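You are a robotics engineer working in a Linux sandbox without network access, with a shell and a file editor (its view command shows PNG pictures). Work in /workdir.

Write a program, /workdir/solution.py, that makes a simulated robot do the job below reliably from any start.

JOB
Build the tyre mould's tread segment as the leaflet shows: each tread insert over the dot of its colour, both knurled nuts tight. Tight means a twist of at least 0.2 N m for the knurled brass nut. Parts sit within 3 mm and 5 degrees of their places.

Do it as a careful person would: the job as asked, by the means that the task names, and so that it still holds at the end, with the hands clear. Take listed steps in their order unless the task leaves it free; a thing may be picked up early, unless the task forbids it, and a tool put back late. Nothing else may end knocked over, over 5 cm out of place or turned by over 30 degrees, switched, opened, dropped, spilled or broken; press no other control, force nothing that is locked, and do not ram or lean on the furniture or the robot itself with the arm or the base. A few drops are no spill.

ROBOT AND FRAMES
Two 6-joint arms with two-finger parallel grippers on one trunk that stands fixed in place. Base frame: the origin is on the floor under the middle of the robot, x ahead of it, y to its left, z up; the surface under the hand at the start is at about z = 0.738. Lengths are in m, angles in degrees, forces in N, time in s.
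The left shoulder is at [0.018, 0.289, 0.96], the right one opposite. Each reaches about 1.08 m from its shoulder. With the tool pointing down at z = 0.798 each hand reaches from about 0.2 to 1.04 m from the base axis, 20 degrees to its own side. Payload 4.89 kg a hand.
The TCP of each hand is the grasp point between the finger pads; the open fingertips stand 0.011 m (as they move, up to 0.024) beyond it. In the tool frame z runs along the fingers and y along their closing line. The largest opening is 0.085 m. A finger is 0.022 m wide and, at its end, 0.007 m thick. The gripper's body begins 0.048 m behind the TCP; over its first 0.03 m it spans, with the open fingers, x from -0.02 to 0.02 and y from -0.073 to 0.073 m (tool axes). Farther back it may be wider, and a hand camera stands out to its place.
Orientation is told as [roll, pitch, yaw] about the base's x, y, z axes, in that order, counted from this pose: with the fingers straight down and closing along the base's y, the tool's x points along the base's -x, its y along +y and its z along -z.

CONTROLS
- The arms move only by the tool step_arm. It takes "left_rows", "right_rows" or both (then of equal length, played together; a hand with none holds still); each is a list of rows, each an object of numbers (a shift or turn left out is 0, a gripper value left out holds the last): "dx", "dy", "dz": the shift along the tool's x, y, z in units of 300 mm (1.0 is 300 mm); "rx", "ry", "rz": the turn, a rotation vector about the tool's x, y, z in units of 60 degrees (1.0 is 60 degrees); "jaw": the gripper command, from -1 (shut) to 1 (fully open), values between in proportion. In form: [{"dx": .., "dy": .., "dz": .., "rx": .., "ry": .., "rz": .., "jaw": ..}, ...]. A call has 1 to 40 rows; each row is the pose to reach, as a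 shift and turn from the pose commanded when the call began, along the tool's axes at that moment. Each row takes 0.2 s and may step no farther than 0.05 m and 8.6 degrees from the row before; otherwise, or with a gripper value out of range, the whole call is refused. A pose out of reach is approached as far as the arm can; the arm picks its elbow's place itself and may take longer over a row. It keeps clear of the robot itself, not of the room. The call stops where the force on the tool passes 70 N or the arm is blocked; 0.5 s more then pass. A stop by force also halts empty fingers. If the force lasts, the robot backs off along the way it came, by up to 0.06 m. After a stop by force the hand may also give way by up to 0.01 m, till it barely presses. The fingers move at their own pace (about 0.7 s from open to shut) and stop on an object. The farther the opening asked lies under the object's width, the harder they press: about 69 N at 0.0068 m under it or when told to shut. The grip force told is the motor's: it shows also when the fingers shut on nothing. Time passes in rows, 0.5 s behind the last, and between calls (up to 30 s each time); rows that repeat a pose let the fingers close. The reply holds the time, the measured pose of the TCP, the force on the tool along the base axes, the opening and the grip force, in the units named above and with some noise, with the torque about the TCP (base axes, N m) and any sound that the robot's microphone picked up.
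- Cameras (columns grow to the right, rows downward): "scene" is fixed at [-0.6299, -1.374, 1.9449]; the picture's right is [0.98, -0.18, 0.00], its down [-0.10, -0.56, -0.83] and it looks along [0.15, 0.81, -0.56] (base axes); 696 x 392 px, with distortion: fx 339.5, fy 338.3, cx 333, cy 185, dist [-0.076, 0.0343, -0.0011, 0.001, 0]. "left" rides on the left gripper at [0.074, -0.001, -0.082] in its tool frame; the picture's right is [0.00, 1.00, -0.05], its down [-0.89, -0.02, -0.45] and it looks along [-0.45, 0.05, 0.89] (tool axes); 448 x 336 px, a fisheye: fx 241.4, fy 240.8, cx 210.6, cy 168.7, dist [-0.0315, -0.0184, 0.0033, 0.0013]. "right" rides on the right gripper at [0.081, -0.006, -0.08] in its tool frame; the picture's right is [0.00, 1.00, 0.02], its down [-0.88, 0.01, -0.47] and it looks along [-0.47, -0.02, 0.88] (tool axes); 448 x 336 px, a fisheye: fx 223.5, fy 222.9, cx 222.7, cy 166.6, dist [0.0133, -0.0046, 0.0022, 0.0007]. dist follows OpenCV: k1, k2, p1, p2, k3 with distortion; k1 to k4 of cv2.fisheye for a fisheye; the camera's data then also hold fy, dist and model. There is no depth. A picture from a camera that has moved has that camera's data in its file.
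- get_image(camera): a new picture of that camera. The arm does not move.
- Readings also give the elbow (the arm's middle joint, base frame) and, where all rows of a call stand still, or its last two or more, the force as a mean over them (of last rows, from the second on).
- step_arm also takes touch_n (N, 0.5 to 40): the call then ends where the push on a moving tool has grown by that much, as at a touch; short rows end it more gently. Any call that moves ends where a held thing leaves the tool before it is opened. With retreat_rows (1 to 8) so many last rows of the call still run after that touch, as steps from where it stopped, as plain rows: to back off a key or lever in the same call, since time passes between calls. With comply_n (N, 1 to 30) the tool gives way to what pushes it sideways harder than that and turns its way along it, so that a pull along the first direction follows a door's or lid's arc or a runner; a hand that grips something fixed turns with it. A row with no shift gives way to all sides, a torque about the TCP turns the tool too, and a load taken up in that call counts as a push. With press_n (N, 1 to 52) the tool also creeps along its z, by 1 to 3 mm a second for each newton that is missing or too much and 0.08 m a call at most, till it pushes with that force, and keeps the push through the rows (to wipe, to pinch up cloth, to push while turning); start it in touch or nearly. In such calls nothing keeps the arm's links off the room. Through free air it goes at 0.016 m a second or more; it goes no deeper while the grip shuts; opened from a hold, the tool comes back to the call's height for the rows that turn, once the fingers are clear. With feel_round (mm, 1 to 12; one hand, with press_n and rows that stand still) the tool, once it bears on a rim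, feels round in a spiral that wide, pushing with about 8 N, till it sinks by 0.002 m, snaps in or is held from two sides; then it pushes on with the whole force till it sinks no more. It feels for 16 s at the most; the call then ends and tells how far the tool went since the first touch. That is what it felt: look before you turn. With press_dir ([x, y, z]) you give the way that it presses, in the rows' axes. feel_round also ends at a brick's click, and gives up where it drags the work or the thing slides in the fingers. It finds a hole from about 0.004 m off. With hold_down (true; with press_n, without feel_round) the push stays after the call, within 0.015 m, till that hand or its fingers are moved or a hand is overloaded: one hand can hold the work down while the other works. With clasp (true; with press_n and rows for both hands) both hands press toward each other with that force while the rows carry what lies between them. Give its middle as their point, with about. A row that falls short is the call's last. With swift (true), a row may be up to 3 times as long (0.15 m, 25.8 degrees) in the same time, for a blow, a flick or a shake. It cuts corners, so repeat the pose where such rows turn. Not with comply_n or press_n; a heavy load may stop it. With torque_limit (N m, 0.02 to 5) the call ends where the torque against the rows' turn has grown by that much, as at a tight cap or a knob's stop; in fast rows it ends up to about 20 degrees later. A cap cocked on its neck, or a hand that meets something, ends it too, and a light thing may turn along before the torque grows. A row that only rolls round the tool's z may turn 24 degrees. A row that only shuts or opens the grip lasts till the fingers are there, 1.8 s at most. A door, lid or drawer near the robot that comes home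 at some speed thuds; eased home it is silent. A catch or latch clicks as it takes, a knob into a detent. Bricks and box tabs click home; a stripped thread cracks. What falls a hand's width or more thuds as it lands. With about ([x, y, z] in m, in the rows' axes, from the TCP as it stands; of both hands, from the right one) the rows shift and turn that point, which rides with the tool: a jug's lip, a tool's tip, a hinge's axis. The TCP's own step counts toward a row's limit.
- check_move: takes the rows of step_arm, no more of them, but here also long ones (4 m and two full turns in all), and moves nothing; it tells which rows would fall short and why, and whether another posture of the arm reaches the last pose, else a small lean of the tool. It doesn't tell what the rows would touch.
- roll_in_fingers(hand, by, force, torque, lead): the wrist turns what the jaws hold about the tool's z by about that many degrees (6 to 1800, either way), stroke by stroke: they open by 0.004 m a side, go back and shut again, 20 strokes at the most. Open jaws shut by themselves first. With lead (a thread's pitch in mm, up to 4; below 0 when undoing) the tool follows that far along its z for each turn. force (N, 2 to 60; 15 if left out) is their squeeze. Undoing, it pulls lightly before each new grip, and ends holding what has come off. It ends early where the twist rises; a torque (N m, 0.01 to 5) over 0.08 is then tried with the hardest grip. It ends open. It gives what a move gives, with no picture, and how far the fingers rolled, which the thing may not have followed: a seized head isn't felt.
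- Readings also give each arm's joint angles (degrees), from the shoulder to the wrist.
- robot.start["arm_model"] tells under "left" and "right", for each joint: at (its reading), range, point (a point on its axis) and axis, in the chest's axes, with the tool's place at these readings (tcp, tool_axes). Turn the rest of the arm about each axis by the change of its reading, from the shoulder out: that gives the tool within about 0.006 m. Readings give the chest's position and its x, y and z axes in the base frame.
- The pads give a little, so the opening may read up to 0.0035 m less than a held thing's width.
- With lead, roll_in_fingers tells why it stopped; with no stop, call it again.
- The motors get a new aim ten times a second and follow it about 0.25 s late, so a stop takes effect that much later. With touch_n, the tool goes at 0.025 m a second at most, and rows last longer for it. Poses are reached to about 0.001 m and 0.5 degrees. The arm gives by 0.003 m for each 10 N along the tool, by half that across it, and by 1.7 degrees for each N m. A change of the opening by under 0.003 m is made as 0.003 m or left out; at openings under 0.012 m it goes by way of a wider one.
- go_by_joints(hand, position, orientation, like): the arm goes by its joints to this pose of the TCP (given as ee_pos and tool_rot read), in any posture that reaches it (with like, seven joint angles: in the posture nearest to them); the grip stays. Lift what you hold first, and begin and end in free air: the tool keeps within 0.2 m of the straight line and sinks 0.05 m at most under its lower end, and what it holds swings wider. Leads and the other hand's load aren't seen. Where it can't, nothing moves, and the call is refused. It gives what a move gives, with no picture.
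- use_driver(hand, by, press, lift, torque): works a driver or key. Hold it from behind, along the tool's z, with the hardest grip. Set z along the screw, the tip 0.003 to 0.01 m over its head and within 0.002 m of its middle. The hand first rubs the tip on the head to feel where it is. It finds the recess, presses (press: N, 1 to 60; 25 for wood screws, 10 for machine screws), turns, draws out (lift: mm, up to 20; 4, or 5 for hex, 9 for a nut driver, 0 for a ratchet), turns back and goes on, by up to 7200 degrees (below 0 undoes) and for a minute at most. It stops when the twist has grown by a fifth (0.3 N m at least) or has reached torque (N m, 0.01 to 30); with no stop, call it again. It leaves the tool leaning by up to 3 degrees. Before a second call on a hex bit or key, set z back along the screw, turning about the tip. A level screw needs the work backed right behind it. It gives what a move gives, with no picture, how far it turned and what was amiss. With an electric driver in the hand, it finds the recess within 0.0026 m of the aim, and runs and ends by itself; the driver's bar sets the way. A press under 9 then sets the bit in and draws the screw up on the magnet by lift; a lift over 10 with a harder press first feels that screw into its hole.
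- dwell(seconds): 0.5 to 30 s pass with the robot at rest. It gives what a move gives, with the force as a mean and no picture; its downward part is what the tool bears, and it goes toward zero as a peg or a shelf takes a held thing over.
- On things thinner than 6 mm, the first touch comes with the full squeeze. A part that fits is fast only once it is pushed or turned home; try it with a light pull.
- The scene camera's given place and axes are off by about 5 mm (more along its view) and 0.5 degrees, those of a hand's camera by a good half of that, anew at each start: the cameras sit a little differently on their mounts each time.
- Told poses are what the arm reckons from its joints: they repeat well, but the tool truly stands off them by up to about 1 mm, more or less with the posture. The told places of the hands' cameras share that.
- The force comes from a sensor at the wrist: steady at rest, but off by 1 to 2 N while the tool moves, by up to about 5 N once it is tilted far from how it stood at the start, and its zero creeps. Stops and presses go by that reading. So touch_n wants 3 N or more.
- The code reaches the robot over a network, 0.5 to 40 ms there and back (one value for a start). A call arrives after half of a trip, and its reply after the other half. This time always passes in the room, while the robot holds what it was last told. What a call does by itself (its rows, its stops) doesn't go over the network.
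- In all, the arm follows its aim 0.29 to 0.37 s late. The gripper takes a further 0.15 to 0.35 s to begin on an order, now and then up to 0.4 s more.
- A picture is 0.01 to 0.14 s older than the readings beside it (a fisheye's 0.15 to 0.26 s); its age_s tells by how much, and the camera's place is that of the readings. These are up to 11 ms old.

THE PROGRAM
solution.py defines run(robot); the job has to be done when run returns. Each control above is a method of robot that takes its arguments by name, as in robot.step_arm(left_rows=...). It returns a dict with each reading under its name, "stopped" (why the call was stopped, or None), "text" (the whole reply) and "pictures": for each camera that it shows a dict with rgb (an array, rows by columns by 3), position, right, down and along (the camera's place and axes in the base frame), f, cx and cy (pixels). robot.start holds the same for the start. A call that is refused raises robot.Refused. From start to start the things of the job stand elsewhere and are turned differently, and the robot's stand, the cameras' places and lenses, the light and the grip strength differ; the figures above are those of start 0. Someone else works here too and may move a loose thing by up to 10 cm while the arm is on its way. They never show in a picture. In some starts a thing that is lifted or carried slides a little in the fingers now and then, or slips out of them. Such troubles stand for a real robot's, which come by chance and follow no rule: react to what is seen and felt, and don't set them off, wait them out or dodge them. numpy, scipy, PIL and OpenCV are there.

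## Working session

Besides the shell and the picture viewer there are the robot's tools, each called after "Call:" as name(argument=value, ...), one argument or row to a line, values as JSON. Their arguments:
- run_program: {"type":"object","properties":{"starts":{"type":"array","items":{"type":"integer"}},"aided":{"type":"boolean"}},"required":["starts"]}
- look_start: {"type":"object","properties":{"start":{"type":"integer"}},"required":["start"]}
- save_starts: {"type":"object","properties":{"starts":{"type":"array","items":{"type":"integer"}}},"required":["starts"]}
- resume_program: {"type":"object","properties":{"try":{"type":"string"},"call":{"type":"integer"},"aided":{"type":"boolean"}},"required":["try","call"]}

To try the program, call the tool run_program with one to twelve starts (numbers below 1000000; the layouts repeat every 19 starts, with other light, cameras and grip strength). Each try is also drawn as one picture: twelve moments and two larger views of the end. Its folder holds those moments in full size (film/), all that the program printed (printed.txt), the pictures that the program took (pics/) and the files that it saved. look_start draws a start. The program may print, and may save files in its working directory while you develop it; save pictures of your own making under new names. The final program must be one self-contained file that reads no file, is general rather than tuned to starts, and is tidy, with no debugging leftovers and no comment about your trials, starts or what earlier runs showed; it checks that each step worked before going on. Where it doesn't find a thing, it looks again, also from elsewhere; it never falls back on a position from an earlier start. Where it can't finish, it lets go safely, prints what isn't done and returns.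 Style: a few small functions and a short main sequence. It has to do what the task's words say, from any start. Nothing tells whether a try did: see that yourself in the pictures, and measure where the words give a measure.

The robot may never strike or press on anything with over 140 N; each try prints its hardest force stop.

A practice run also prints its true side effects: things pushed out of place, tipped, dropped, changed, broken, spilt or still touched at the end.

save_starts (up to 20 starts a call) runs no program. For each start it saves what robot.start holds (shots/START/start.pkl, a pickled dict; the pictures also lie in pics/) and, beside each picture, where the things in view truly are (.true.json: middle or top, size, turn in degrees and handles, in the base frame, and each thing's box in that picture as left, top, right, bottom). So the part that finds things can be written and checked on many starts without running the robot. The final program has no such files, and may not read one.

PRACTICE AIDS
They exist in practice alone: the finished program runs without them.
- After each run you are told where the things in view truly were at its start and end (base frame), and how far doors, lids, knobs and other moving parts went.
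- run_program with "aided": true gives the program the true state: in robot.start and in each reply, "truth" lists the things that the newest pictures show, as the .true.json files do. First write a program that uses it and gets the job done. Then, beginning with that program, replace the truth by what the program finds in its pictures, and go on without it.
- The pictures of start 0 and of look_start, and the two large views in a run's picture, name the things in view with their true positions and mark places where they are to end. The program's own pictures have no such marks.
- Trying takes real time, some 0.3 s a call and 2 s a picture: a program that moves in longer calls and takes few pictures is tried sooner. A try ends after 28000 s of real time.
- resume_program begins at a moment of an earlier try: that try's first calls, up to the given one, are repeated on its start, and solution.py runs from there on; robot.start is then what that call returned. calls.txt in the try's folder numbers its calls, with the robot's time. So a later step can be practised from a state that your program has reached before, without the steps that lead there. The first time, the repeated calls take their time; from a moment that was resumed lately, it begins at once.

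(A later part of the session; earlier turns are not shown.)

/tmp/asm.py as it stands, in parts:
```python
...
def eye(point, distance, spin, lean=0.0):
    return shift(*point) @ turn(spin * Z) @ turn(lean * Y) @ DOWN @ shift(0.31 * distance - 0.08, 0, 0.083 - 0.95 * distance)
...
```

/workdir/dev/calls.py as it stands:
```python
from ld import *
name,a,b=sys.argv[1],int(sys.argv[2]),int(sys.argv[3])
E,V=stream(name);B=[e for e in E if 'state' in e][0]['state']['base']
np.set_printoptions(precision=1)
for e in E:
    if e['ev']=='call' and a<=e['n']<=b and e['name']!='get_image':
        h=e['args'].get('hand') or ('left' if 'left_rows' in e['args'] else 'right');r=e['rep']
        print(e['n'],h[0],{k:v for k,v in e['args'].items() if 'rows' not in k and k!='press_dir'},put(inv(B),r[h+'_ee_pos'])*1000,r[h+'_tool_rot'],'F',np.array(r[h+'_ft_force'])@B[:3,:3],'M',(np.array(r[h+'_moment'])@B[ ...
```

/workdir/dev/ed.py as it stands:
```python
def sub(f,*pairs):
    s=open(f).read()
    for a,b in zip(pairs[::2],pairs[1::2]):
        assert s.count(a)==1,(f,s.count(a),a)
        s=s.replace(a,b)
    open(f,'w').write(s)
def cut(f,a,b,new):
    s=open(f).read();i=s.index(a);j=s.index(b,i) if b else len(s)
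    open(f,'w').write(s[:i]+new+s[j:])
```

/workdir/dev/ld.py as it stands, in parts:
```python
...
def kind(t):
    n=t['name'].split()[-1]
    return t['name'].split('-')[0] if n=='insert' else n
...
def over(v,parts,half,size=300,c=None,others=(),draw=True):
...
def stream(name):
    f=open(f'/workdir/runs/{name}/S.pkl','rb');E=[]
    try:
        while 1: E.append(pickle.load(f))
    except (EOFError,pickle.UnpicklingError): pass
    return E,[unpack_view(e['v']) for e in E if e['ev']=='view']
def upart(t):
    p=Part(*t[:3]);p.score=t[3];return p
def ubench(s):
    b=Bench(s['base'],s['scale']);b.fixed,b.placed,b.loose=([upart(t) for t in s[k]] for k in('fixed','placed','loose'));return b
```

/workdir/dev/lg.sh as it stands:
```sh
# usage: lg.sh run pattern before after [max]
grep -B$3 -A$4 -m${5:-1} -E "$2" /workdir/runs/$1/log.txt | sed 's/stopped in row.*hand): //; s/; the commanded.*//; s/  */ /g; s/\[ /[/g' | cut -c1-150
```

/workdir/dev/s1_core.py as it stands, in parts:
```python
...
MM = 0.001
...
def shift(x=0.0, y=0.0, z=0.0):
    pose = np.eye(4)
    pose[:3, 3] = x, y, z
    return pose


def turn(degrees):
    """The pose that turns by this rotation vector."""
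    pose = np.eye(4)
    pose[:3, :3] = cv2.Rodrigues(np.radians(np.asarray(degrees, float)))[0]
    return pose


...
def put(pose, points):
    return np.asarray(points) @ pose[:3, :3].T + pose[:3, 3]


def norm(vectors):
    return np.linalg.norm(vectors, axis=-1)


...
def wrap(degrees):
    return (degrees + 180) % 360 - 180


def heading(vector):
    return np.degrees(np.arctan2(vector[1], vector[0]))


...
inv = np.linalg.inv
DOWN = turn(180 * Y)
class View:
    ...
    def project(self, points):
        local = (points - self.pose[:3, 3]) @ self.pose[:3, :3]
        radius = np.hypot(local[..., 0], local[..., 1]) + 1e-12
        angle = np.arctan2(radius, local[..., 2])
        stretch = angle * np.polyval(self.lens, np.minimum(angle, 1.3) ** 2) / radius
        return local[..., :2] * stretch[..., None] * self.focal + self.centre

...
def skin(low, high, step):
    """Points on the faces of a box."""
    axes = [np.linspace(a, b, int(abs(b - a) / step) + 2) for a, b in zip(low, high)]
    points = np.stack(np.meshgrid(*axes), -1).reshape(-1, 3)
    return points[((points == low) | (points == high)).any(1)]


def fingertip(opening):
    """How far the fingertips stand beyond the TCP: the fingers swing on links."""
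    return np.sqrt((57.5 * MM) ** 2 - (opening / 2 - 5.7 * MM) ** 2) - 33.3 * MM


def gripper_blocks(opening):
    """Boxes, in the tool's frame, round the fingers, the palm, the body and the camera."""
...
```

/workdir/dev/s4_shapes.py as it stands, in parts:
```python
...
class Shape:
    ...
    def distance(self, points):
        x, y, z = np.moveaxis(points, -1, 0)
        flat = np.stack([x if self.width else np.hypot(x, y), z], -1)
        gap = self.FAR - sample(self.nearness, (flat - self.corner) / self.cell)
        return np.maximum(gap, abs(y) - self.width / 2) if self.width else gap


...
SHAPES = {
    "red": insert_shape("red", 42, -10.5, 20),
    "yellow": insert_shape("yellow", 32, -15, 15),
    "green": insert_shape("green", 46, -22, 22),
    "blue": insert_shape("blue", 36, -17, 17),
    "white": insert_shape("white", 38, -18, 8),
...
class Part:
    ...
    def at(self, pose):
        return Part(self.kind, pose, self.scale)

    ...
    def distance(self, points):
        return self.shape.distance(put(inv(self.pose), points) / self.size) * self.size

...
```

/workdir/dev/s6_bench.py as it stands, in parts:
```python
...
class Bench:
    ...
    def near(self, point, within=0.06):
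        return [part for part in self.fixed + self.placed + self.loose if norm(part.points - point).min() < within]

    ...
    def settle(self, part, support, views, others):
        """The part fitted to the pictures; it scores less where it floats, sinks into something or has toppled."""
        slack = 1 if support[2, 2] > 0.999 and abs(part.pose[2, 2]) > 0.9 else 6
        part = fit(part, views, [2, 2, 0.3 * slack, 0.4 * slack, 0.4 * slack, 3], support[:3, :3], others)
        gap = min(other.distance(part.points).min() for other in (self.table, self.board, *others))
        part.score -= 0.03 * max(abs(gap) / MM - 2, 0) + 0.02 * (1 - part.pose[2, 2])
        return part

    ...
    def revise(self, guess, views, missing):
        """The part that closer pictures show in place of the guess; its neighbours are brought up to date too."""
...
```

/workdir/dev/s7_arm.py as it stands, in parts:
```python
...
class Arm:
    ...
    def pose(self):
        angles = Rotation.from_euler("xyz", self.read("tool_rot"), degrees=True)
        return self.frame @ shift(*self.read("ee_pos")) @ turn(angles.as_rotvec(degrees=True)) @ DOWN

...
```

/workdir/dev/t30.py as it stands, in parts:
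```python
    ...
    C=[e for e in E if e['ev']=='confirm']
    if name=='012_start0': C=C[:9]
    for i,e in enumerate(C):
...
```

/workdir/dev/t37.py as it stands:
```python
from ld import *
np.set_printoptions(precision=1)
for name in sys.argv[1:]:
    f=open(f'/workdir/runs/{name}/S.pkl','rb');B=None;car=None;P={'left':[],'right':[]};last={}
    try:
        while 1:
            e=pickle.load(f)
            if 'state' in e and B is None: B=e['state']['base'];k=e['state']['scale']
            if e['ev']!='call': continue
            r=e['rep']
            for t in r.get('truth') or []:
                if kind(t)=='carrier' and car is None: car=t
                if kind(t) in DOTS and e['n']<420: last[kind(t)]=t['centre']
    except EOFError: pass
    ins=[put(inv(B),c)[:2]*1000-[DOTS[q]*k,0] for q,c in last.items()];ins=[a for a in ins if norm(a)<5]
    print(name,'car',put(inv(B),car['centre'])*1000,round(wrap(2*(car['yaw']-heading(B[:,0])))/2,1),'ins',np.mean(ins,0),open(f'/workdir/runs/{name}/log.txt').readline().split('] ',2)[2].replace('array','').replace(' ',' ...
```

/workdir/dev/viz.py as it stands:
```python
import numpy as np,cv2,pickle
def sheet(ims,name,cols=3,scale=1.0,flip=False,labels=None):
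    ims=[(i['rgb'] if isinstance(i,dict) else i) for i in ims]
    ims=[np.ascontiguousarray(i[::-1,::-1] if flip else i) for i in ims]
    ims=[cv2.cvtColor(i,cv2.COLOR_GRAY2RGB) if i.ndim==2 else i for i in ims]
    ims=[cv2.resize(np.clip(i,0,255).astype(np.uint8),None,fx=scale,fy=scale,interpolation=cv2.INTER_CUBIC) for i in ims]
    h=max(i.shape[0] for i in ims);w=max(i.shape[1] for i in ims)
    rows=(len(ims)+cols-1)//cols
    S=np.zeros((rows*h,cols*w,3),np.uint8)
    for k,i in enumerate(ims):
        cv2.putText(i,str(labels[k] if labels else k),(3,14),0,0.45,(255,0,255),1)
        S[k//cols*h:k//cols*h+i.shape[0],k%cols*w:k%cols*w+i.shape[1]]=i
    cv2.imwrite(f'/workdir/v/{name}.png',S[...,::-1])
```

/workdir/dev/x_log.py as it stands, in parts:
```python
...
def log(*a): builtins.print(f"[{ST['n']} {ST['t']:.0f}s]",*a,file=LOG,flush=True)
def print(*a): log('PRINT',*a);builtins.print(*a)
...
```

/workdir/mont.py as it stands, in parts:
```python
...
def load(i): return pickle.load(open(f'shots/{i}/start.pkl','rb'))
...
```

```bash
cd /workdir/dev; python - <<'E'
from ed import *
sub('t37.py',"    ins=[put","    car=car or dict(centre=B[:3,3],yaw=heading(B[:,0]))\n    ins=[put","[:150])","[:108])")
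E
python t37.py $(cd ../runs; ls -d 013_*) 2>&1 | grep -v -i warn
```

```text
013_start0 car [-0.   0.4 15.2] -0.2 ins [0.2 0.4] 0.9533[([-0.3,1.8,-5.7,-0.6,-0.,-0.1]),([-0.8,-0.5,-2.8,-0.1,-0.2,-0.2])][-0.2-0.20.60.0.0.1]leaflet[7.164.-
013_start1 car [-0.  0.  0.] 0.0 ins [-0.4  0.4] 0.9939[([3.4,1.9,3.2,0.1,-0.1,-0.]),([0.8,-0.5,-2.1,-0.2,0.1,0.3])][-0.0.10.70.0.0.1]leaflet[51.196.-33.80.0
013_start14 car [ 0.1 -0.8 14.7] -0.1 ins [-0.2 -0.4] 0.9611[([1.9,1.3,-3.1,0.1,-0.,0.2]),([-0.8,-1.2,-0.4,-0.4,0.,-0.])][0.60.3-0.30.0.-0.1]leaflet[11.194.-32.70
013_start17 car [-0.1 -0.3 14. ] -0.3 ins [ 0.2 -0.1] 0.9351[([-2.7,-0.9,5.8,-0.1,0.2,0.6]),([3.9,2.8,3.7,-0.4,0.4,0.1])][-1.0.10.40.0.0.1]leaflet[-1.160.-31.80.0
013_start18 car [ 0.   0.5 14.7] -0.4 ins [-1.2  0.3] 0.9432[([-1.,-3.4,7.5,-0.3,-0.1,-0.2]),([-1.8,1.6,-5.7,0.,0.4,-0.2])][0.4-0.8-0.50.0.-0.1]leaflet[-15.180.-3
013_start2 car [-0.4  0.4 14.7] 0.3 ins [-0.4  0.3] 0.9553[([-2.3,2.7,2.7,0.1,-0.1,-0.1]),([2.7,3.2,1.7,-0.1,0.5,-0.2])][0.4-0.20.0.0.-0.1]leaflet[21.174.-32.50
013_start3 car [-0.2  0.8 15.3] 0.1 ins [0.2 0.7] 0.937[([-0.9,-1.1,1.6,-0.1,0.2,0.1]),([2.9,1.4,-0.9,-0.1,0.1,0.2])][-0.0.1-0.10.0.-0.]leaflet[5.142.-31.90.0
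013_start4 car [-0.4 -0.1 15.3] 0.2 ins [-1.   1.7] 0.9659[([-4.,-3.9,4.7,-0.,-0.2,-0.2]),([3.3,-1.,3.3,0.3,-0.2,0.5])][-0.1-0.-0.10.0.0.]leaflet[-3.168.-32.80.
013_start5 car [ 0.6  0.4 14.7] -0.3 ins [0.5 0.6] 0.9399[([-0.7,0.5,-0.1,0.1,0.1,0.]),([0.5,-0.6,1.,-0.1,-0.1,-0.1])][-0.2-0.20.50.0.-0.]leaflet[13.186.-32.0.
013_start6 car [-0.7  0.1 14.9] 0.4 ins [0.2 0.1] 0.9737[([4.1,2.,-4.3,-0.5,0.1,0.]),([4.2,-0.9,4.8,0.2,-0.5,0.1])][0.31.41.30.0.-0.]leaflet[-3.190.-33.10.0.8
013_start7 car [ 0.6  0.8 15.4] 0.5 ins [0.5 1. ] 0.9467[([0.6,2.6,-5.,-0.1,0.2,-0.1]),([2.7,-1.9,5.2,-0.1,0.3,-0.4])][-0.4-0.10.10.0.-0.1]leaflet[17.162.-32.
013_start8 car [ 0.1  0.4 15.2] -0.2 ins [0.1 0.3] 0.9904[([-0.7,2.4,2.4,0.,0.1,-0.2]),([4.2,-2.5,0.8,0.,0.,-0.2])][-0.5-0.8-0.70.0.0.2]leaflet[-9.194.-33.70.0
```

```bash
cd /workdir/dev; python calls.py 013_start7 598 620 | cut -c1-170; python - <<'E'
from ld import *
for s in (7,0,2):
  E,V=stream(f'013_start{s}');t=0
  for e in E:
    if e['ev']=='call':
        if e['name']=='roll_in_fingers': r=e['rep'];print(s,e['n'],round(r['time_s']-t),{k:v for k,v in r.items() if not k.startswith(('left_','right_','chest','text','truth','time'))})
        t=e['rep'].get('time_s',t)
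E
```

```text
598 l {} [ 318.7 -189.6   62.4] [-0.2, 0.2, -59.7] F [ 0.  -0.1  0.6] M [-3. -0.  0.] 0.0388 0.1 
599 l {'touch_n': 5} [ 319.1 -189.    -4.1] [0.3, 0.0, -60.2] F [-0.2 -0.2  1.3] M [-1. -4.  0.] 0.0388 0.0 
600 l {} [ 319.3 -189.2   -5. ] [0.3, 0.0, -60.2] F [0.  0.  1.2] M [-1.  1.  1.] 0.0388 0.1 
601 l {} [ 319.3 -189.3   -5. ] [0.3, 0.0, -60.2] F [-0.3 -0.2  1.2] M [ 4. -4.  1.] 0.0276 73.3 
602 l {} [ 319.2 -188.6   66.9] [0.3, 0.0, -60.2] F [-0.3 -0.  -0.3] M [ 1. -7. -6.] 0.0276 72.9 
603 l {} [-114.4   -1.9   95.8] [-0.1, 0.0, -17.4] F [ 0.3 -0.1  0.1] M [ 1.  2. -2.] 0.0276 73.0 
605 l {'touch_n': 5} [-113.6    0.3   83. ] [-0.1, 0.0, -17.4] F [-0.6 -0.7  0.1] M [ 12. -16.   2.] 0.0276 73.1 
606 l {'touch_n': 5} [-114.3    0.3   76. ] [-0.1, 0.0, -17.4] F [-1.  -0.3  1.4] M [ -1. -10.   3.] 0.0276 74.0 row 4 (left hand): the force on the tool changed by as mu
607 l {'press_n': 12} [-114.2    0.3   76. ] [-0.1, 0.0, -17.4] F [-1.7 -2.5 10.9] M [-8. -3.  2.] 0.0276 74.0 
608 l {'hand': 'left', 'by': 600, 'lead': 1.25, 'torque': 0.4} [-114.2    0.9   75. ] [-0.5, -0.1, -77.3] F [-0.5 -0.2 -0.2] M [ 1. -9.  0.] 0.0413 0.0 
609 l {} [-28.8  49.7 114.2] [0.0, 0.3, -2.6] F [-0.2 -0.   0.6] M [-2. -6. -1.] 0.0851 0.2 
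611 l {} [-113.2  -24.9  114.6] [0.0, -0.2, -2.6] F [-0.2 -0.3  0.8] M [ 4. -1.  2.] 0.0851 0.2 
613 l {} [-198.8   50.4  113.4] [0.0, -0.2, -2.6] F [-0.1 -0.4  0.8] M [ 6. -2.  2.] 0.0851 0.0 
615 l {} [-114.1   -0.   134.1] [0.2, -0.3, -17.2] F [-1.   0.4  0.1] M [ -5. -16.   2.] 0.0388 0.0 
616 l {'touch_n': 5} [-114.8   -0.1   74.3] [0.2, -0.3, -17.7] F [-0.3  0.2  1.2] M [-3. -7.  1.] 0.0388 0.0 
617 l {} [-114.4   -0.2   74.4] [0.1, -0.3, -17.7] F [-0.2 -0.4  0.8] M [ 3. -7.  2.] 0.0283 73.6 
618 l {'hand': 'left', 'by': 1800, 'lead': 1.25, 'torque': 0.4} [-114.1    0.6   71.7] [-0.2, -0.8, -167.5] F [-0.3 -0.4  0.7] M [ 6. -6.  1.] 0.042 0.1 
619 l {'hand': 'left', 'by': 1800, 'lead': 1.25, 'torque': 0.4} [-114.2    1.    70.5] [0.2, 0.6, 12.2] F [-0.1 -0.2  0. ] M [ 3. -4.  0.] 0.042 0.1 t the wrist rose to t
620 l {} [-28.4  49.9 114.1] [0.1, 0.0, -2.2] F [-0.8  0.1  0.1] M [ -5. -13.  -1.] 0.0847 0.0 
7 608 42 {'stopped': None, 'fingers rolled': 600.0, 'strokes': 5}
7 618 66 {'stopped': None, 'fingers rolled': 1050.0, 'strokes': 7}
7 619 48 {'stopped': 'the twist at the wrist rose to the torque asked for', 'fingers rolled': 412.0, 'strokes': 5}
0 641 43 {'stopped': None, 'fingers rolled': 600.0, 'strokes': 5}
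0 652 66 {'stopped': None, 'fingers rolled': 1050.0, 'strokes': 7}
0 653 61 {'stopped': 'the twist at the wrist rose to the torque asked for', 'fingers rolled': 646.0, 'strokes': 6}
0 678 42 {'stopped': None, 'fingers rolled': 600.0, 'strokes': 5}
0 689 66 {'stopped': None, 'fingers rolled': 1040.0, 'strokes': 7}
0 690 61 {'stopped': 'the twist at the wrist rose to the torque asked for', 'fingers rolled': 672.0, 'strokes': 6}
2 537 41 {'stopped': None, 'fingers rolled': 600.0, 'strokes': 5}
2 548 65 {'stopped': None, 'fingers rolled': 1060.0, 'strokes': 7}
2 549 60 {'stopped': 'the twist at the wrist rose to the torque asked for', 'fingers rolled': 563.0, 'strokes': 6}
2 572 42 {'stopped': None, 'fingers rolled': 600.0, 'strokes': 5}
2 582 67 {'stopped': None, 'fingers rolled': 1060.0, 'strokes': 7}
2 583 59 {'stopped': 'the twist at the wrist rose to the torque asked for', 'fingers rolled': 563.0, 'strokes': 6}
```

```bash
cd /workdir/dev; python - <<'E'
import pickle,glob
d=pickle.load(open(glob.glob('/workdir/shots/*/start.pkl')[0],'rb'));m=d['arm_model']['left']
print([j['range'] for j in m['joints']] if 'joints' in m else m)
E
bash lg.sh 013_start5 "way white" 1 3 1; python calls.py 013_start5 275 277; echo; bash lg.sh 013_start6 "no way to grip" 2 3 3; echo; bash lg.sh 013_start1 "yellow did not" 9 0 1;  echo; bash lg.sh 013_start3 "blue did not" 9 0 1; echo;  bash lg.sh 013_start8 "blue did not" 9 0 1; echo;  bash lg.sh 013_start2 "clamp did not" 9 0 1
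```

```text
{'at': [11.75, 3.35, 0.0, 99.53, 102.86, 89.98, 11.74], 'range': [[-170.0, 170.0], [-95.0, 112.0], [0.0, 0.0], [2.0, 164.0], [-66.0, 273.0], [-170.0, 170.0], [-175.0, 175.0]], 'point': [[0.06, 0.42, 0.0], [0.0319, 0.2849, 0.0], [0.0319, 0.2849, 0.0], [0.0829, 0.4081, 0.4243], [0.457, 0.3302, 0.3369], [0.4311, 0.2059, 0.3369], [0.529, 0.1855, 0.2368]], 'axis': [[0.0, 0.0, -1.0], [0.2037, 0.979, 0.0], [0.0, 0.0, 0.0], [0.2037, 0.979, 0.0], [-0.2037, -0.979, 0.0], [0.979, -0.2037, -0.0004], [0.0004, 0.0002, 1.0]], 'slides': [False, False, False, False, False, False, False], 'tcp': [0.5289, 0.1855, 0.0948], 'tool_axes': [[-1.0, 0.0003, 0.0004], [0.0003, 1.0, -0.0002], [-0.0004, -0.0002, -1.0]]}
[274 470s] revise white 0.69 -> white 0.63 3 at [-280.5 -133.8 -4.1] T:[0.3 -0.6 0.8] y-0 t0/0
[274 470s] == way white r0w50.8l0 r0w50.8l0 direct
[277 483s] creep [-0.4 0.5 -4.4 0.2 -0.1 0.1] [0.3 0. -1.2]
[277 483s] PRINT Trying again: the fingers met something on their way to the white.
[285 500s] inspect white ABSENT T:[-354.3 -133.6 -20. ] y20 t0/0
275 l {} [-466.2  -86.5  223.4] [-0.1, 0.1, 0.1] F [ 0.1  0.7 -0.9] M [-9.  3. -3.] 0.085 0.0 
276 r {} [-279.8 -134.7   66.8] [-0.2, 0.1, 120.4] F [ 0.   0.1 -0.5] M [ 2.  2. -1.] 0.0624 0.0 
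277 r {'touch_n': 5} [-280.5 -134.4   11.4] [-0.2, 0.1, 120.4] F [ 0.1  0.3 -1.2] M [-2.  2. -1.] 0.0624 0.0 

[371 682s] pushed dowel None
[378 691s] revise dowel 0.31 -> dowel 0.36 3 at [257.7 -171.7 -30.5] T:[-1.4 -1. 1.4] y0 t90/90
[378 691s] PRINT Trying again: there is no way to grip the dowel.
[381 705s] pushed dowel None
[388 714s] revise dowel 0.26 -> dowel 0.31 3 at [118.1 51.3 -16.7] T:[-20.6 58.2 18.6] y0 t5/90
[388 714s] PRINT Trying again: there is no way to grip the dowel.
[391 728s] pushed dowel None
[433 782s] survey 13s leaflet [-1. 188. -33.1 0. 0. 80. ] plate76 plate78 clamp69 clamp68 nut86 nut79 dowel44L
[440 806s] revise dowel 0.44 -> dowel 0.37 3 at [259.3 -171.4 -30.8] T:[-1.8 0.6 1.7] y0 t90/90
[440 806s] PRINT Trying again: there is no way to grip the dowel.
[443 820s] pushed dowel None
[485 872s] survey 12s leaflet [-5. 188. -33.1 0. 0. 80. ] plate76 plate79 clamp67 clamp66 nut87 nut80 dowel48L dowel27L dowel27L
[492 895s] revise dowel 0.48 -> dowel 0.35 3 at [257.8 -171.8 -30.2] T:[-1.3 -1. 1.1] y0 t90/90

[114 211s] revise yellow 0.58 -> yellow 0.56 3 at [-237. 11.2 -9.9] T:[-0.6 -0.2 2.2] y0 t0/0
[114 211s] == way yellow l12w53.7l0 l10w53.7l0 direct
[118 222s] shut 45.7 -> 53.8 F47.6 [0.4 0. -0.1] [-0. 0. -0.1 -0. 0. -0. ]
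[121 227s] hold w53.8 T:[0.4 0.1 -1.8] y1 t0/0
[125 233s] creep [0.1 -0.2 -9.8 0. -0. 0.1] [0.7 -0.5 -1. ]
[126 235s] press 12 [0.2 -0.2 -9.3 0.1 -0.3 -0. ] [-3.1 1.1 11.8] 
[127 235s] hold w53.8 T:[0.2 -0.2 -2.5] y1 t0/0
[128 245s] press 18 4 [0.5 -0.1 -8.1 -2.2 -0.7 0.2] [-0.2 -1.1 0.9] it sank and bears again, or is held from two sides
[129 245s] hold w54.1 T:[0.3 -0.2 -2.8] y-0 t2/2
[129 245s] PRINT Trying again: the yellow did not go in.

[247 420s] revise blue 0.58 -> blue 0.57 3 at [-241.6 24.9 -8.7] T:[0.3 0.5 3. ] y0 t0/0
[247 420s] == way blue l3w50.6l0 l4w50.6l0 direct
[251 431s] shut 42.6 -> 50.4 F69.1 [0.1 -0.1 0.7] [0. 0. 0. -0.1 0. -0. ]
[254 438s] hold w50.4 T:[-0.5 0.1 -2.7] y0 t0/0
[258 444s] creep [-0.5 0.3 -10.9 -0.1 -0. -0. ] [0.2 -0.1 1. ]
[259 446s] press 12 [-0.6 0.3 -10.5 -0.1 0.2 -0. ] [-2.3 1.2 10.3] 
[260 446s] hold w50.4 T:[-0. 0.4 -2.8] y-0 t0/0
[261 460s] press 18 4 [-0.3 -8.3 -7.2 0.4 -2.1 2.6] [-3.9 -5.9 9.3] 
[262 460s] hold w50.4 T:[-0. -0.5 -2.7] y1 t3/2
[262 460s] PRINT Trying again: the blue did not go in.

[162 288s] revise blue 0.75 -> blue 0.57 3 at [-199.7 4.7 -9.1] T:[-0.2 0.2 2.2] y-0 t0/0
[162 288s] == way blue l4w53.5l0 l4w53.5l0 direct
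[165 298s] shut 45.5 -> 53.3 F49.1 [0.7 0.1 0. ] [0.1 -0.1 -0.2 0. -0.1 -0. ]
[168 303s] hold w53.3 T:[-0.4 0.4 -1.9] y-0 t0/0
[172 309s] creep [-0. 0.4 -11.3 0.1 -0.1 -0.1] [0.8 -3.6 -0.2]
[173 311s] press 12 [0.2 -0.1 -6.4 -0.3 0. 0. ] [-5. -2.7 10. ] 
[174 311s] hold w53.3 T:[-0.3 -0.2 -1.9] y-0 t0/0
[175 318s] press 18 4 [-0.4 0.2 -5.1 -0.7 2.3 0.3] [0.5 -0.3 1.5] it sank and bears again, or is held from two sides
[176 318s] hold w53.3 T:[-0.3 0.4 -1.6] y0 t3/2
[176 318s] PRINT Trying again: the blue did not go in.

[468 825s] revise clamp 0.68 -> clamp 0.78 3 at [284.4 45.7 -0.3] T:[0.2 1.2 0. ] y0 t0/0
[468 825s] == way clamp r0w49.7l0 r0w49.7l0 direct
[472 835s] shut 41.7 -> 49.6 F47.2 [-0.6 -0.6 1.6] [0. -0.1 0.1 0.1 -0. -0.1]
[476 844s] hold w49.6 T:[0.3 -0.5 -0.2] y0 t0/0
[478 847s] creep [0.2 0.2 -50.5 -0.1 -0. 0. ] [-0.2 -0.1 -1.1]
[479 849s] press 12 [0.1 0. -50.5 -0. -0. -0.1] [-2.7 -1.2 9.8] 
[480 849s] hold w49.6 T:[0.1 -0.3 -0. ] y-0 t0/0
[481 853s] press 18 4 [-0.7 -1. -32.1 0.3 -0.3 0. ] [-0.4 -0.6 1.6] it sank and bears again, or is held from two sides
[482 853s] hold w49.6 T:[0.1 -0.2 -0.4] y0 t0/1
[482 853s] PRINT Trying again: the clamp did not go in.
```

```bash
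cd /workdir/dev; cat > seats.py <<'E'
import re,sys,glob,collections
kinds=sys.argv[2].split(',');R=collections.defaultdict(list)
for d in sorted(glob.glob(f'/workdir/runs/{sys.argv[1]}*')):
    cur=None
    for l in open(d+'/log.txt'):
        l=l.split('] ',1)[-1].strip();v=lambda i=0:[float(x) for x in re.findall(r'\[([^\]]*)\]',l)[i].split()]
        if l.startswith('== way'): w=l.split();cur=[d.split('start')[1]+w[4][0]] if w[5]=='direct' else None;k=w[2];held=False
        elif cur is None: continue
        elif l.startswith('hold'):
            if not held: R[k].append(cur)
            held=True
        elif l.startswith('creep') and held: cur.append('c%.0f'%-v()[2])
        elif l.startswith('press') and held: a=v();cur.append(('F(%.1f,%.1f)'%(a[0],a[1]) if ' 4 [' in l else 'p')+'%.0f'%-a[2])
        elif l.startswith(('inspect','PRINT','pushed')) or held and l.startswith('shut'): cur=None
for k in kinds: print(k,' | '.join(' '.join(c) for c in R[k]))
E
python seats.py 013 red,yellow,green,blue,white,plate,clamp,nut,pin
```

```text
red 0l p-0 | 1r p-0 | 14l p-0 | 17l p0 | 18l c7 p-4 | 2l p-0 | 3l c1 p-0 | 4r p-0 | 5l p-0 | 6l p0 | 7l p-0 | 8l p1
yellow 0l p0 | 1l c10 p9 F(0.5,-0.1)8 | 1l c2 p2 | 14l p-0 | 17l p-0 | 2l p0 | 3l p-0 | 4l c4 | 4l p-0 | 5l p-1 | 6l p-0 | 7l p-0 | 8l p-1
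green 0l p-1 | 1l p-0 | 14l p-0 | 17l p-0 | 2l c5 p-1 | 3l p-0 | 4l p-0 | 5l p-1 | 6l p-0 | 7l p-0 | 8l p-0
blue 0l p-0 | 1l p-0 | 14l p-0 | 17l p0 | 2l p-0 | 3l c11 p10 F(-0.3,-8.3)7 | 3l p-0 | 4l p-0 | 5l c5 p-0 | 6l p-0 | 7l p-0 | 8l c11 p6 F(-0.4,0.2)5 | 8l p-0
white 0l p0 | 1l p-0 | 14l p0 | 17l p-0 | 2l p0 | 3l p0 | 4l p0 | 6l p0 | 7l p0 | 8l p0
plate 0l c17 p16 F(0.6,2.2)2 | 0r c2 p2 | 14l p1 | 14l c2 p2 | 2r c2 p2 | 2l p1 | 3r c14 p2 | 3l c15 p2 | 4l c21 p21 F(1.0,1.6)2 | 4r c28 | 4l c28 | 4l c29 | 4r c18 p17 F(-2.5,-2.4)1 | 6l c14 p2 | 6r c15 p2 | 7r c19 p2 | 7l c2 p2 | 8l c14 p2 | 8r p1
clamp 0r c32 p32 F(-0.5,-1.4)-1 | 0r c32 p32 F(-1.0,-1.8)-0 | 14l c32 p33 F(0.4,0.9)-1 | 14r c33 p33 F(0.8,-0.3)0 | 2r p-0 | 2r c50 p50 F(-0.7,-1.0)32 | 2l c50 p33 F(-1.3,-1.1)-1 | 3r p-1 | 3r c32 p32 F(-1.2,-0.9)-1 | 6r c34 p34 F(0.1,-1.4)0 | 6r c34 p34 F(-0.9,-2.0)0 | 7r c32 p31 F(0.0,0.8)-1 | 7r p-0 | 8r p-1 | 8r c34 p34 F(-0.7,-1.1)-0
nut 0r c7 p7 | 0r c8 p7 | 14r c6 p6 | 14l c6 p6 | 2r c8 p8 | 2r c7 p7 | 3r c8 p8 | 3r c8 p8 | 6r c6 p6 | 6r c6 p6 | 7l c7 p7 | 7l c14 p14 F(-0.3,-0.0)14 | 7l c14 p14 F(-0.1,-0.2)14 | 7l c14 p14 F(-0.2,-1.3)14 | 7l c14 p14 F(0.2,-0.5)14 | 7l c14 p14 F(-0.4,0.3)14 | 8r c8 p8 | 8r c7 p7
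pin 0r p0 | 0r p1 | 0r p-0 | 0l p-0 | 1r p-19 | 1r c8 p8 F(-1.7,-0.9)8 | 1r c8 p8 F(-0.5,-0.5)8 | 1r c8 p8 F(-1.6,-0.4)8 | 1l c8 p7 | 14r p0 | 14r p-0 | 14r p-0 | 14r p0 | 17r p0 | 17r p-0 | 17r p1 | 2r p0 | 2r p-1 | 2r p0 | 2r p0 | 3r p0 | 3l p0 | 3r p0 | 3r p0 | 4r p0 | 4r p0 | 4r p0 | 4r p0 | 6r p0 | 6r p0 | 6r p-0 | 6r p0 | 7r p0 | 7r p-0 | 7r p-0 | 7r p1 | 8r c10 p0 | 8r p0 | 8r p-0 | 8r p0
```

```bash
cd /workdir/dev; bash lg.sh 013_start1 "way pin" 3 22 1; echo; bash lg.sh 013_start18 "way red" 1 14 1
```

```text
[236 427s] press 12 [-0.1 0.3 0.4 -0.4 -0.2 0. ] [-0.6 -1.7 9.3] 
[244 438s] inspect white [0. 0.1 -0. 0.3 -0.1 -0.1] 0.55 T:[-0.6 -0.4 0.6] y-0 t0/0
[251 450s] revise pin 0.55 -> pin 0.57 3 at [265.9 -67.5 -8.6] T:[-1. 0.3 -0.2] y0 t0/0
[251 450s] == way pin r3w11.9l0 r3w11.9l0 direct
[254 460s] shut 0.0 -> 12.2 F47.8 [-0.1 -0.6 0.7] [0. 0. 0. 0. 0. 0.]
[257 467s] hold w12.2 T:[0.2 -0.3 -0.3] y0 t1/0
[261 473s] press 12 [-0.7 -0.4 18.7 -0.4 -0.1 0. ] [-3.3 -2.8 15.4] 
[269 485s] inspect pin ABSENT T:[-0.8 0.4 -18.5] y0 t0/0
[275 492s] revise pin 0.55 -> pin 0.57 3 at [160.8 99.3 -8.6] T:[-0. 0.1 -0.1] y0 t0/0
[275 492s] == way pin r0w11.9l0 r4w11.9l0 direct
[278 502s] shut 0.0 -> 11.5 F47.9 [0.2 0. 0.3] [0. 0. 0. -0. -0. 0.]
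[281 506s] hold w11.5 T:[0.2 -0.2 -0.1] y0 t1/0
[284 511s] creep [-0.3 -0.3 -8.4 0. -0. -0. ] [-0.2 -0.7 1.8]
[285 512s] press 12 [-0.7 -0.7 -8.2 0. -0.1 0. ] [-1.4 -1.3 10.7] 
[286 512s] hold w11.5 T:[-0.3 0. -0.3] y0 t1/0
[287 529s] press 18 4 [-1.7 -0.9 -8.2 0.2 0.3 0.1] [-0.5 -1.2 8.8] 
[288 529s] hold w11.5 T:[-0.4 0.6 -0.3] y0 t1/0
[288 529s] PRINT Trying again: the pin did not go in.
[292 540s] creep [0.2 0.3 -2.6 -0.2 -0. 0.1] [-1.1 0.8 9.1]
[301 558s] inspect pin ABSENT T:[-1.1 1.4 -18.5] y0 t0/0
[308 570s] revise pin 0.50 -> pin 0.64 3 at [299.5 -198.7 -20.5] T:[-0.5 0.5 -0.3] y0 t0/0
[308 570s] == way pin r0w11.9l0 r4w11.9l0 direct
[312 579s] shut 0.0 -> 11.5 F47.8 [-0.1 -0.8 0.5] [-0. -0. -0.1 0. -0. -0. ]
[315 585s] hold w11.5 T:[-0.5 0.1 0.4] y0 t1/0
[317 588s] creep [-0.5 -0.3 -8.4 -0. 0. 0. ] [0. -0.1 1.2]
[318 590s] press 12 [-0.4 -0.7 -8.2 0.1 -0.2 0. ] [-1.2 0.1 11.8] 

[85 149s] revise red 0.41 -> red 0.26 3 at [-371.2 -138.7 -15.1] T:[-1. 0.2 6.8] y-2 t13/0
[85 149s] == way red l7w50.9l0 l6w50.9l0 direct
[89 159s] shut 42.9 -> 53.2 F43.5 [0. -0.1 0.4] [0.1 -0.1 -0.2 -0.1 0. 0. ]
[92 165s] hold w53.2 T:[1.4 0.2 -3.7] y1 t7/0
[95 170s] creep [0.1 0.6 -6.8 -0. 0. 0. ] [0.3 0.8 -0.4]
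[96 172s] press 12 [-0.3 0.3 3.7 -0.2 -0. 0.1] [0.5 -1.5 5.5] 
[104 183s] inspect red [-1.1 0.1 -0.3 0.3 0.4 -0.1] 0.61 T:[-1.2 0.3 1. ] y-0 t0/0
[110 190s] revise yellow 0.61 -> yellow 0.52 3 at [-178.8 -52.5 -9.3] T:[0.3 0.4 3. ] y1 t0/0
[110 190s] == way yellow l8w50.9l0 l1w50.9l0 direct
[112 196s] creep [0.6 -0.1 -5.4 0.3 0.3 -0.1] [0.1 -0.2 1.2]
[112 196s] PRINT Trying again: the fingers met something on their way to the yellow.
[120 210s] inspect yellow ABSENT T:[-141.9 -52.2 -18.1] y88 t0/0
[126 216s] revise yellow 0.52 -> yellow 0.53 3 at [-178.7 -52.3 -9.6] T:[0.1 0.5 3.3] y1 t0/0
[126 216s] == way yellow l9w50.9l0 l1w50.9l0 direct
[128 223s] creep [0.3 -0.7 -5.3 0.6 -0.1 -0. ] [0.3 -0.1 0.7]
[128 223s] PRINT Trying again: the fingers met something on their way to the yellow.
```

```bash
cd /workdir/dev; cat > trk.py <<'E'
from ld import *
name,k=sys.argv[1:3];a,b=(int(x) for x in (sys.argv[3:5] or (0,9999)))
E,V=stream(name);B=[e for e in E if 'state' in e][0]['state']['base'];last=[]
np.set_printoptions(precision=0)
for e in E:
    if e['ev']=='call':
        for t in e['rep'].get('truth') or []:
            if kind(t)==k:
                c=np.append(put(inv(B),t['centre'])*1000,[wrap(t['yaw']-heading(B[:,0]))*bool(SHAPES[k].width),t.get('tilt',0)])
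                if all(norm(c-l)>2.5 for l in last[-{'pin':8,'dowel':8}.get(k,3):]):
                    last.append(c)
                    if a<=e['n']<=b: print(e['n'],c,end='; ')
print()
E
python trk.py 013_start1 red; python trk.py 013_start1 pin 250 330; cat > pics.py <<'E'
from ld import *
E,V=stream(sys.argv[1])
sheet([min(V,key=lambda v:abs(v.n-int(n))).rgb.astype(np.uint8) for n in sys.argv[2:]],'a',3)
E
python pics.py 013_start1 257 266 286
```

```text
1 [ 314.   63.   -4. -169.    0.]; 91 [ 314.   63.   58. -169.    0.]; 92 [-58.   4.  88.  -8.   0.]; 93 [-75.  -0.  59.  -0.   0.]; 95 [-75.  -0.  30.  -0.   0.]; 98 [-77.  -1.  18.  -0.   0.]; 130 [-77.  -1.  51.  -0.   1.]; 131 [-228.   51.   50.  -76.    3.]; 132 [-228.   52.   -3.  -76.    2.]; 293 [-225.   54.   -4.  -73.    0.]; 
255 [266. -68.  53.  -0.   1.]; 256 [-77.  -2.  64.  -0.   1.]; 258 [-77.   1.  49.  -0.   1.]; 259 [-76.  -0.  31.  -0.   0.]; 261 [-78.   0.  13.  -0.   1.]; 265 [ 188. -199.  -21.   -0.    0.]; 279 [161.  99.  53.   0.   1.]; 284 [-78.   0.  40.   0.   1.]; 289 [-79.   0.  59.   0.   0.]; 290 [-258.   16.   53.    0.    0.]; 291 [-259.   14.   -9.    0.    0.]; 304 [ 299. -199.  -21.    0.    0.]; 313 [ 299. -199.   53.    0.    1.]; 314 [-78.   1.  13.  -0.   0.]; 314 [-78.   0.  63.   0.   1.]; 316 [-78.   0.  49.   0.   1.]; 317 [-78.   0.  40.   0.   1.]; 322 [-78.   0.  59.   0.   0.]; 323 [-219.  -44.   53.    0.    0.]; 324 [-259.   14.   -9.    0.    0.]; 324 [-219.  -45.   -9.    0.    1.]; 329 [ 188. -199.  -21.   -0.    0.]; 329 [-79.   1.  13.  -0.   0.]; 
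```

View /workdir/v/a.png

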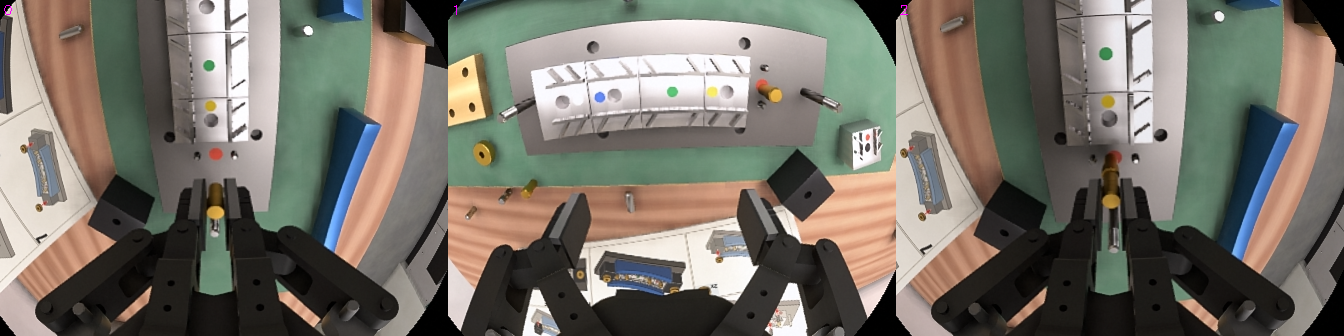

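```bash
cd /workdir/dev; python calls.py 013_start1 125 125;python calls.py 013_start3 258 258; python calls.py 013_start8 172 172; python calls.py 013_start4 119 119; python calls.py 013_start18 111 112; python pics.py 013_start18 106 108 110; python - <<'E'
from ld import *
E,V=stream('013_start18');e=[e for e in E if e['ev']=='revise' and e['n']==110][0];b=ubench(e['state'])
for t in [v for v in V if v.n==108][0].truth:
    c=put(inv(b.base),t['centre'])*1000
    if norm(c[:2]-[-178,-52])<90 or kind(t)=='carrier': print(t['name'],c,t.get('size'),t.get('tilt'))
print([(p.kind,(put(inv(b.base),p.middle)*1000).round()) for p in b.loose if norm(put(inv(b.base),p.middle)[:2]*1000-[-178,-52])<90])
E
```

```text
125 l {'touch_n': 5} [-48.4   0.3  44.1] [0.1, -0.1, 76.2] F [ 0.3  0.8 -1. ] M [ 2.  5. -1.] 0.0538 47.5 row 3 (left hand): the force on the tool changed by as much
258 l {'touch_n': 5} [30.3  0.2 39.1] [-0.1, -0.1, -96.9] F [0.1 0.2 1. ] M [ 2.  2. -2.] 0.0504 69.4 row 3 (left hand): the force on the tool changed by as much
172 l {'touch_n': 5} [33.1  0.2 39.5] [-0.1, -0.3, -88.9] F [ 3.6  0.7 -0.2] M [-3. -3. -2.] 0.0533 48.9 row 3 (left hand): the force on the tool changed by as much
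119 l {'touch_n': 5} [-45.7   0.4  44.1] [0.0, 0.0, 88.7] F [-0.3  1.   0.3] M [-11.  -7.   1.] 0.0519 46.6 row 7 (left hand): the force on the tool changed by as much
111 l {} [-179.1  -52.1   67.2] [-0.2, -0.1, -1.4] F [-0.4 -0.2  0.4] M [-2. -7.  0.] 0.0623 0.2 
112 l {'touch_n': 5} [-178.8  -53.1   12.5] [-0.3, 0.4, -1.4] F [0.2 0.1 1.2] M [-10.  -7.  -1.] 0.0623 0.5 row 14 (left hand): the force on the tool changed by as muc
yellow-dot tread insert [-179.25  -52.24   -6.27] [0.03, 0.051, 0.028] 0
[('yellow', array([-178.,  -53.,   -9.]))]
```

View /workdir/v/a.png

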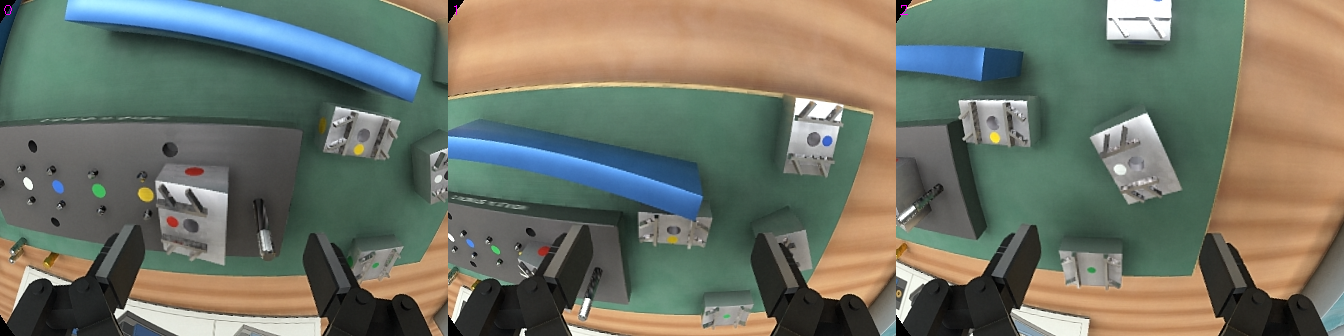

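```bash
cd /workdir/dev; cat > t38.py <<'E'
from ld import *
E,V=stream('013_start18');e=[e for e in E if e['ev']=='confirm' and e['n']>112][0];b=ubench(e['state'])
for n in (112,128,144,232,320):
    c=[e for e in E if e['ev']=='call' and e['n']==n][0];r=c['rep'];h='left' if 'left_rows' in c['args'] else 'right'
    T=shift(*r[h+'_ee_pos'])@turn(Rotation.from_euler('xyz',r[h+'_tool_rot'],degrees=True).as_rotvec(degrees=True))@DOWN
    print(n,h,put(inv(b.base),T[:3,3])*1000,r[h+'_tool_rot'],r[h+'_opening'],'tip',round(fingertip(r[h+'_opening'])*1000,1))
    for p in b.fixed+b.loose+b.placed:
        g=np.array([p.distance(put(T,skin(*bl,1.5*MM))).min()*1000 for bl in gripper_blocks(r[h+'_opening'])])
        if g.min()<12: print('   ',p.kind,g[:6].round(1))
v=[v for v in V if v.n==108][0]
im=cv2.resize(v.rgb.astype(np.uint8),None,fx=4,fy=4,interpolation=cv2.INTER_CUBIC)
for bl in gripper_blocks(v.opening)[:6]:
    C=np.array(list(itertools.product(*bl.T)))
    for i,j in itertools.combinations(range(8),2):
        if (C[i]!=C[j]).sum()==1:
            for q in v.project(put(v.tool,np.linspace(C[i],C[j],10))): cv2.circle(im,tuple(((q+.5)*4).astype(int)),1,(255,0,0),-1)
cv2.imwrite('/workdir/v/a.png',im[860:,200:1600,::-1])
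E
python t38.py
```

```text
112 left [-178.77  -53.05   12.53] [-0.3, 0.4, -1.4] 0.0623 tip 18.3Traceback (most recent call last):
  File "/workdir/dev/t38.py", line 8, in <module>
    g=np.array([p.distance(put(T,skin(*bl,1.5*MM))).min()*1000 for bl in gripper_blocks(r[h+'_opening'])])
                ~~~~~~~~~~^^^^^^^^^^^^^^^^^^^^^^^^^
  File "/workdir/dev/s4_shapes.py", line 125, in distance
    return self.shape.distance(put(inv(self.pose), points) / self.size) * self.size
           ~~~~~~~~~~~~~~~~~~~^^^^^^^^^^^^^^^^^^^^^^^^^^^^^^^^^^^^^^^^^
  File "/workdir/dev/s4_shapes.py", line 41, in distance
    gap = self.FAR - sample(self.nearness, (flat - self.corner) / self.cell)
                     ~~~~~~^^^^^^^^^^^^^^^^^^^^^^^^^^^^^^^^^^^^^^^^^^^^^^^^^
  File "/workdir/dev/s1_core.py", line 136, in sample
    return cv2.remap(image, grid, None, cv2.INTER_LINEAR).reshape(pixels.shape[:-1] + image.shape[2:])
           ~~~~~~~~~^^^^^^^^^^^^^^^^^^^^^^^^^^^^^^^^^^^^^
cv2.error: OpenCV(4.12.0) /io/opencv/modules/imgproc/src/imgwarp.cpp:1713: error: (-215:Assertion failed) dst.cols < SHRT_MAX && dst.rows < SHRT_MAX && src.cols < SHRT_MAX && src.rows < SHRT_MAX in function 'remap'
```

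View /workdir/v/a.png

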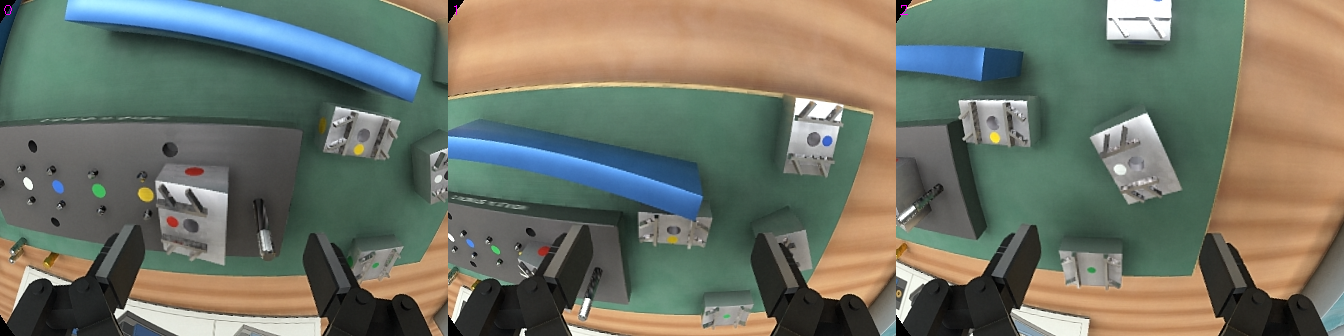

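```bash
cd /workdir/dev; sed -i "s/for bl in gripper_blocks(r\[h+'_opening'\])\]/for bl in gripper_blocks(r[h+'_opening'])[:6]]/" t38.py; python t38.py
```

```text
112 left [-178.77  -53.05   12.53] [-0.3, 0.4, -1.4] 0.0623 tip 18.3
    carrier [28.3 28.3 28.3  2.8  8.4 28.3]
    yellow [ 5.5  6.2 28.3  5.8  6.5 28.3]
128 left [-178.06  -52.67   12.13] [-0.7, -0.2, -1.6] 0.0623 tip 18.3
    carrier [28.3 28.3 28.3  1.9  8.4 28.3]
    plate [22.  22.2 11.8 22.1 21.9 13.8]
    yellow [ 4.7  5.5 28.3  6.5  6.5 28.3]
144 left [-178.75  -52.35   12.43] [-0.2, 0.3, -1.5] 0.0623 tip 18.3
    carrier [28.3 28.3 28.3  2.8  8.3 28.3]
    yellow [ 5.5  6.1 28.3  5.8  6.3 28.3]
232 left [-178.56  -52.66   12.03] [-0.7, 0.1, -1.5] 0.0623 tip 18.3
    carrier [28.3 28.3 28.3  2.4  8.3 28.3]
    yellow [ 5.2  5.4 28.3  6.   6.2 28.3]
320 left [-179.06  -52.75   12.03] [-0.5, -0.1, -1.7] 0.0623 tip 18.3
    carrier [28.3 28.3 28.3  2.9  8.1 28.3]
    yellow [ 5.7  5.9 28.3  5.5  6.  28.3]
```

View /workdir/v/a.png

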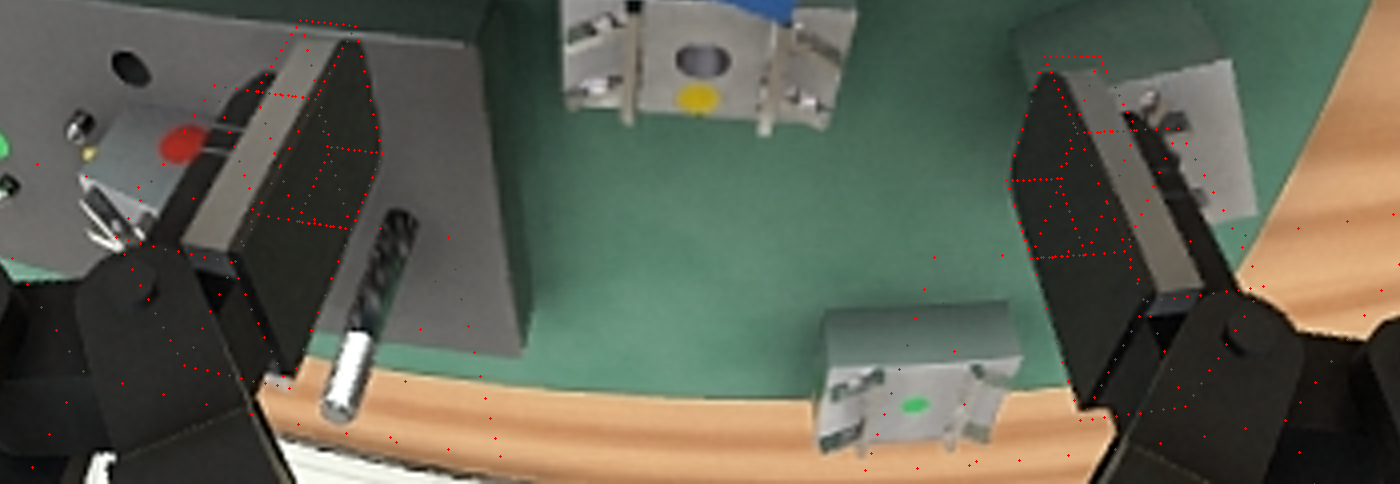

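```bash
cd /workdir/dev; bash lg.sh 013_start17 "did not find the pin" 3 0 2; cat > t39.py <<'E'
from ld import *
ims=[]
for name in ('013_start17','013_start0','012_start0'):
  E,V=stream(name);k=0
  for e in E:
    if e['ev']=='revise' and e['guess'][0]=='pin' and e['guess'][1][2,2]<.7 and k<3:
        b=ubench(e['state']);g=upart(e['guess']);views=[V[i] for i in e['views']]
        p=b.revise(g,views,e['missing'])
        if p.pose[2,2]>.7 or p.score<.25: continue
        k+=1;others=[o for o in b.near(p.middle) if o is not p]
        f=b.settle(p.at(shift(*p.middle)@turn(180*Z)@shift(*-p.middle)@p.pose),np.eye(4),views,others)
        print(name,e['n'],p.kind,round(p.score,3),round(f.score,3),p.pose[:3,2],put(inv(b.base),p.middle)*1000)
        if k==1: ims+=[over(v,[p],.022,250,draw=d) for d in(0,1) for v in views]
sheet(ims,'a',6)
E
python t39.py
```

```text
[421 763s] revise pin 0.40 -> pin 0.43 3 at [197.5 -162.7 -26.3] T:[0.6 -0.3 -0.7] y0 t86/91
[421 763s] == way pin r14w9.0l1 l1w11.2l0 direct
[424 772s] shut 0.0 -> 11.2 F77.1 [0.4 0.1 0.6] [0. -0. -0.1 -0. 0. 0. ]
[425 773s] PRINT Trying again: the fingers did not find the pin.
--
[471 865s] revise pin 0.43 -> pin 0.48 3 at [197.8 -162.1 -27.8] T:[-1.1 -0.1 0.8] y0 t86/89
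[471 865s] == way pin r33w9.0l1 l4w11.2l0 direct
[474 874s] shut 0.0 -> 11.2 F76.9 [0.4 -0.3 0.6] [0. 0. 0. 0. 0. 0.]
[475 875s] PRINT Trying again: the fingers did not find the pin.
013_start17 402 pin 0.492 0.169 [0.97 0.24 0.  ] [ 54.95 120.13 -27.16]
013_start17 421 pin 0.435 0.385 [ 0.95  0.31 -0.01] [ 197.49 -162.67  -26.31]
013_start17 440 pin 0.588 0.3 [ 0.96  0.28 -0.01] [-243.12  -42.17  -16.  ]
013_start0 357 pin 0.476 0.204 [ 0.89 -0.46  0.  ] [118.32 135.55 -27.08]
012_start0 312 pin 0.482 0.207 [ 0.89 -0.46  0.01] [118.47 135.37 -27.11]
```

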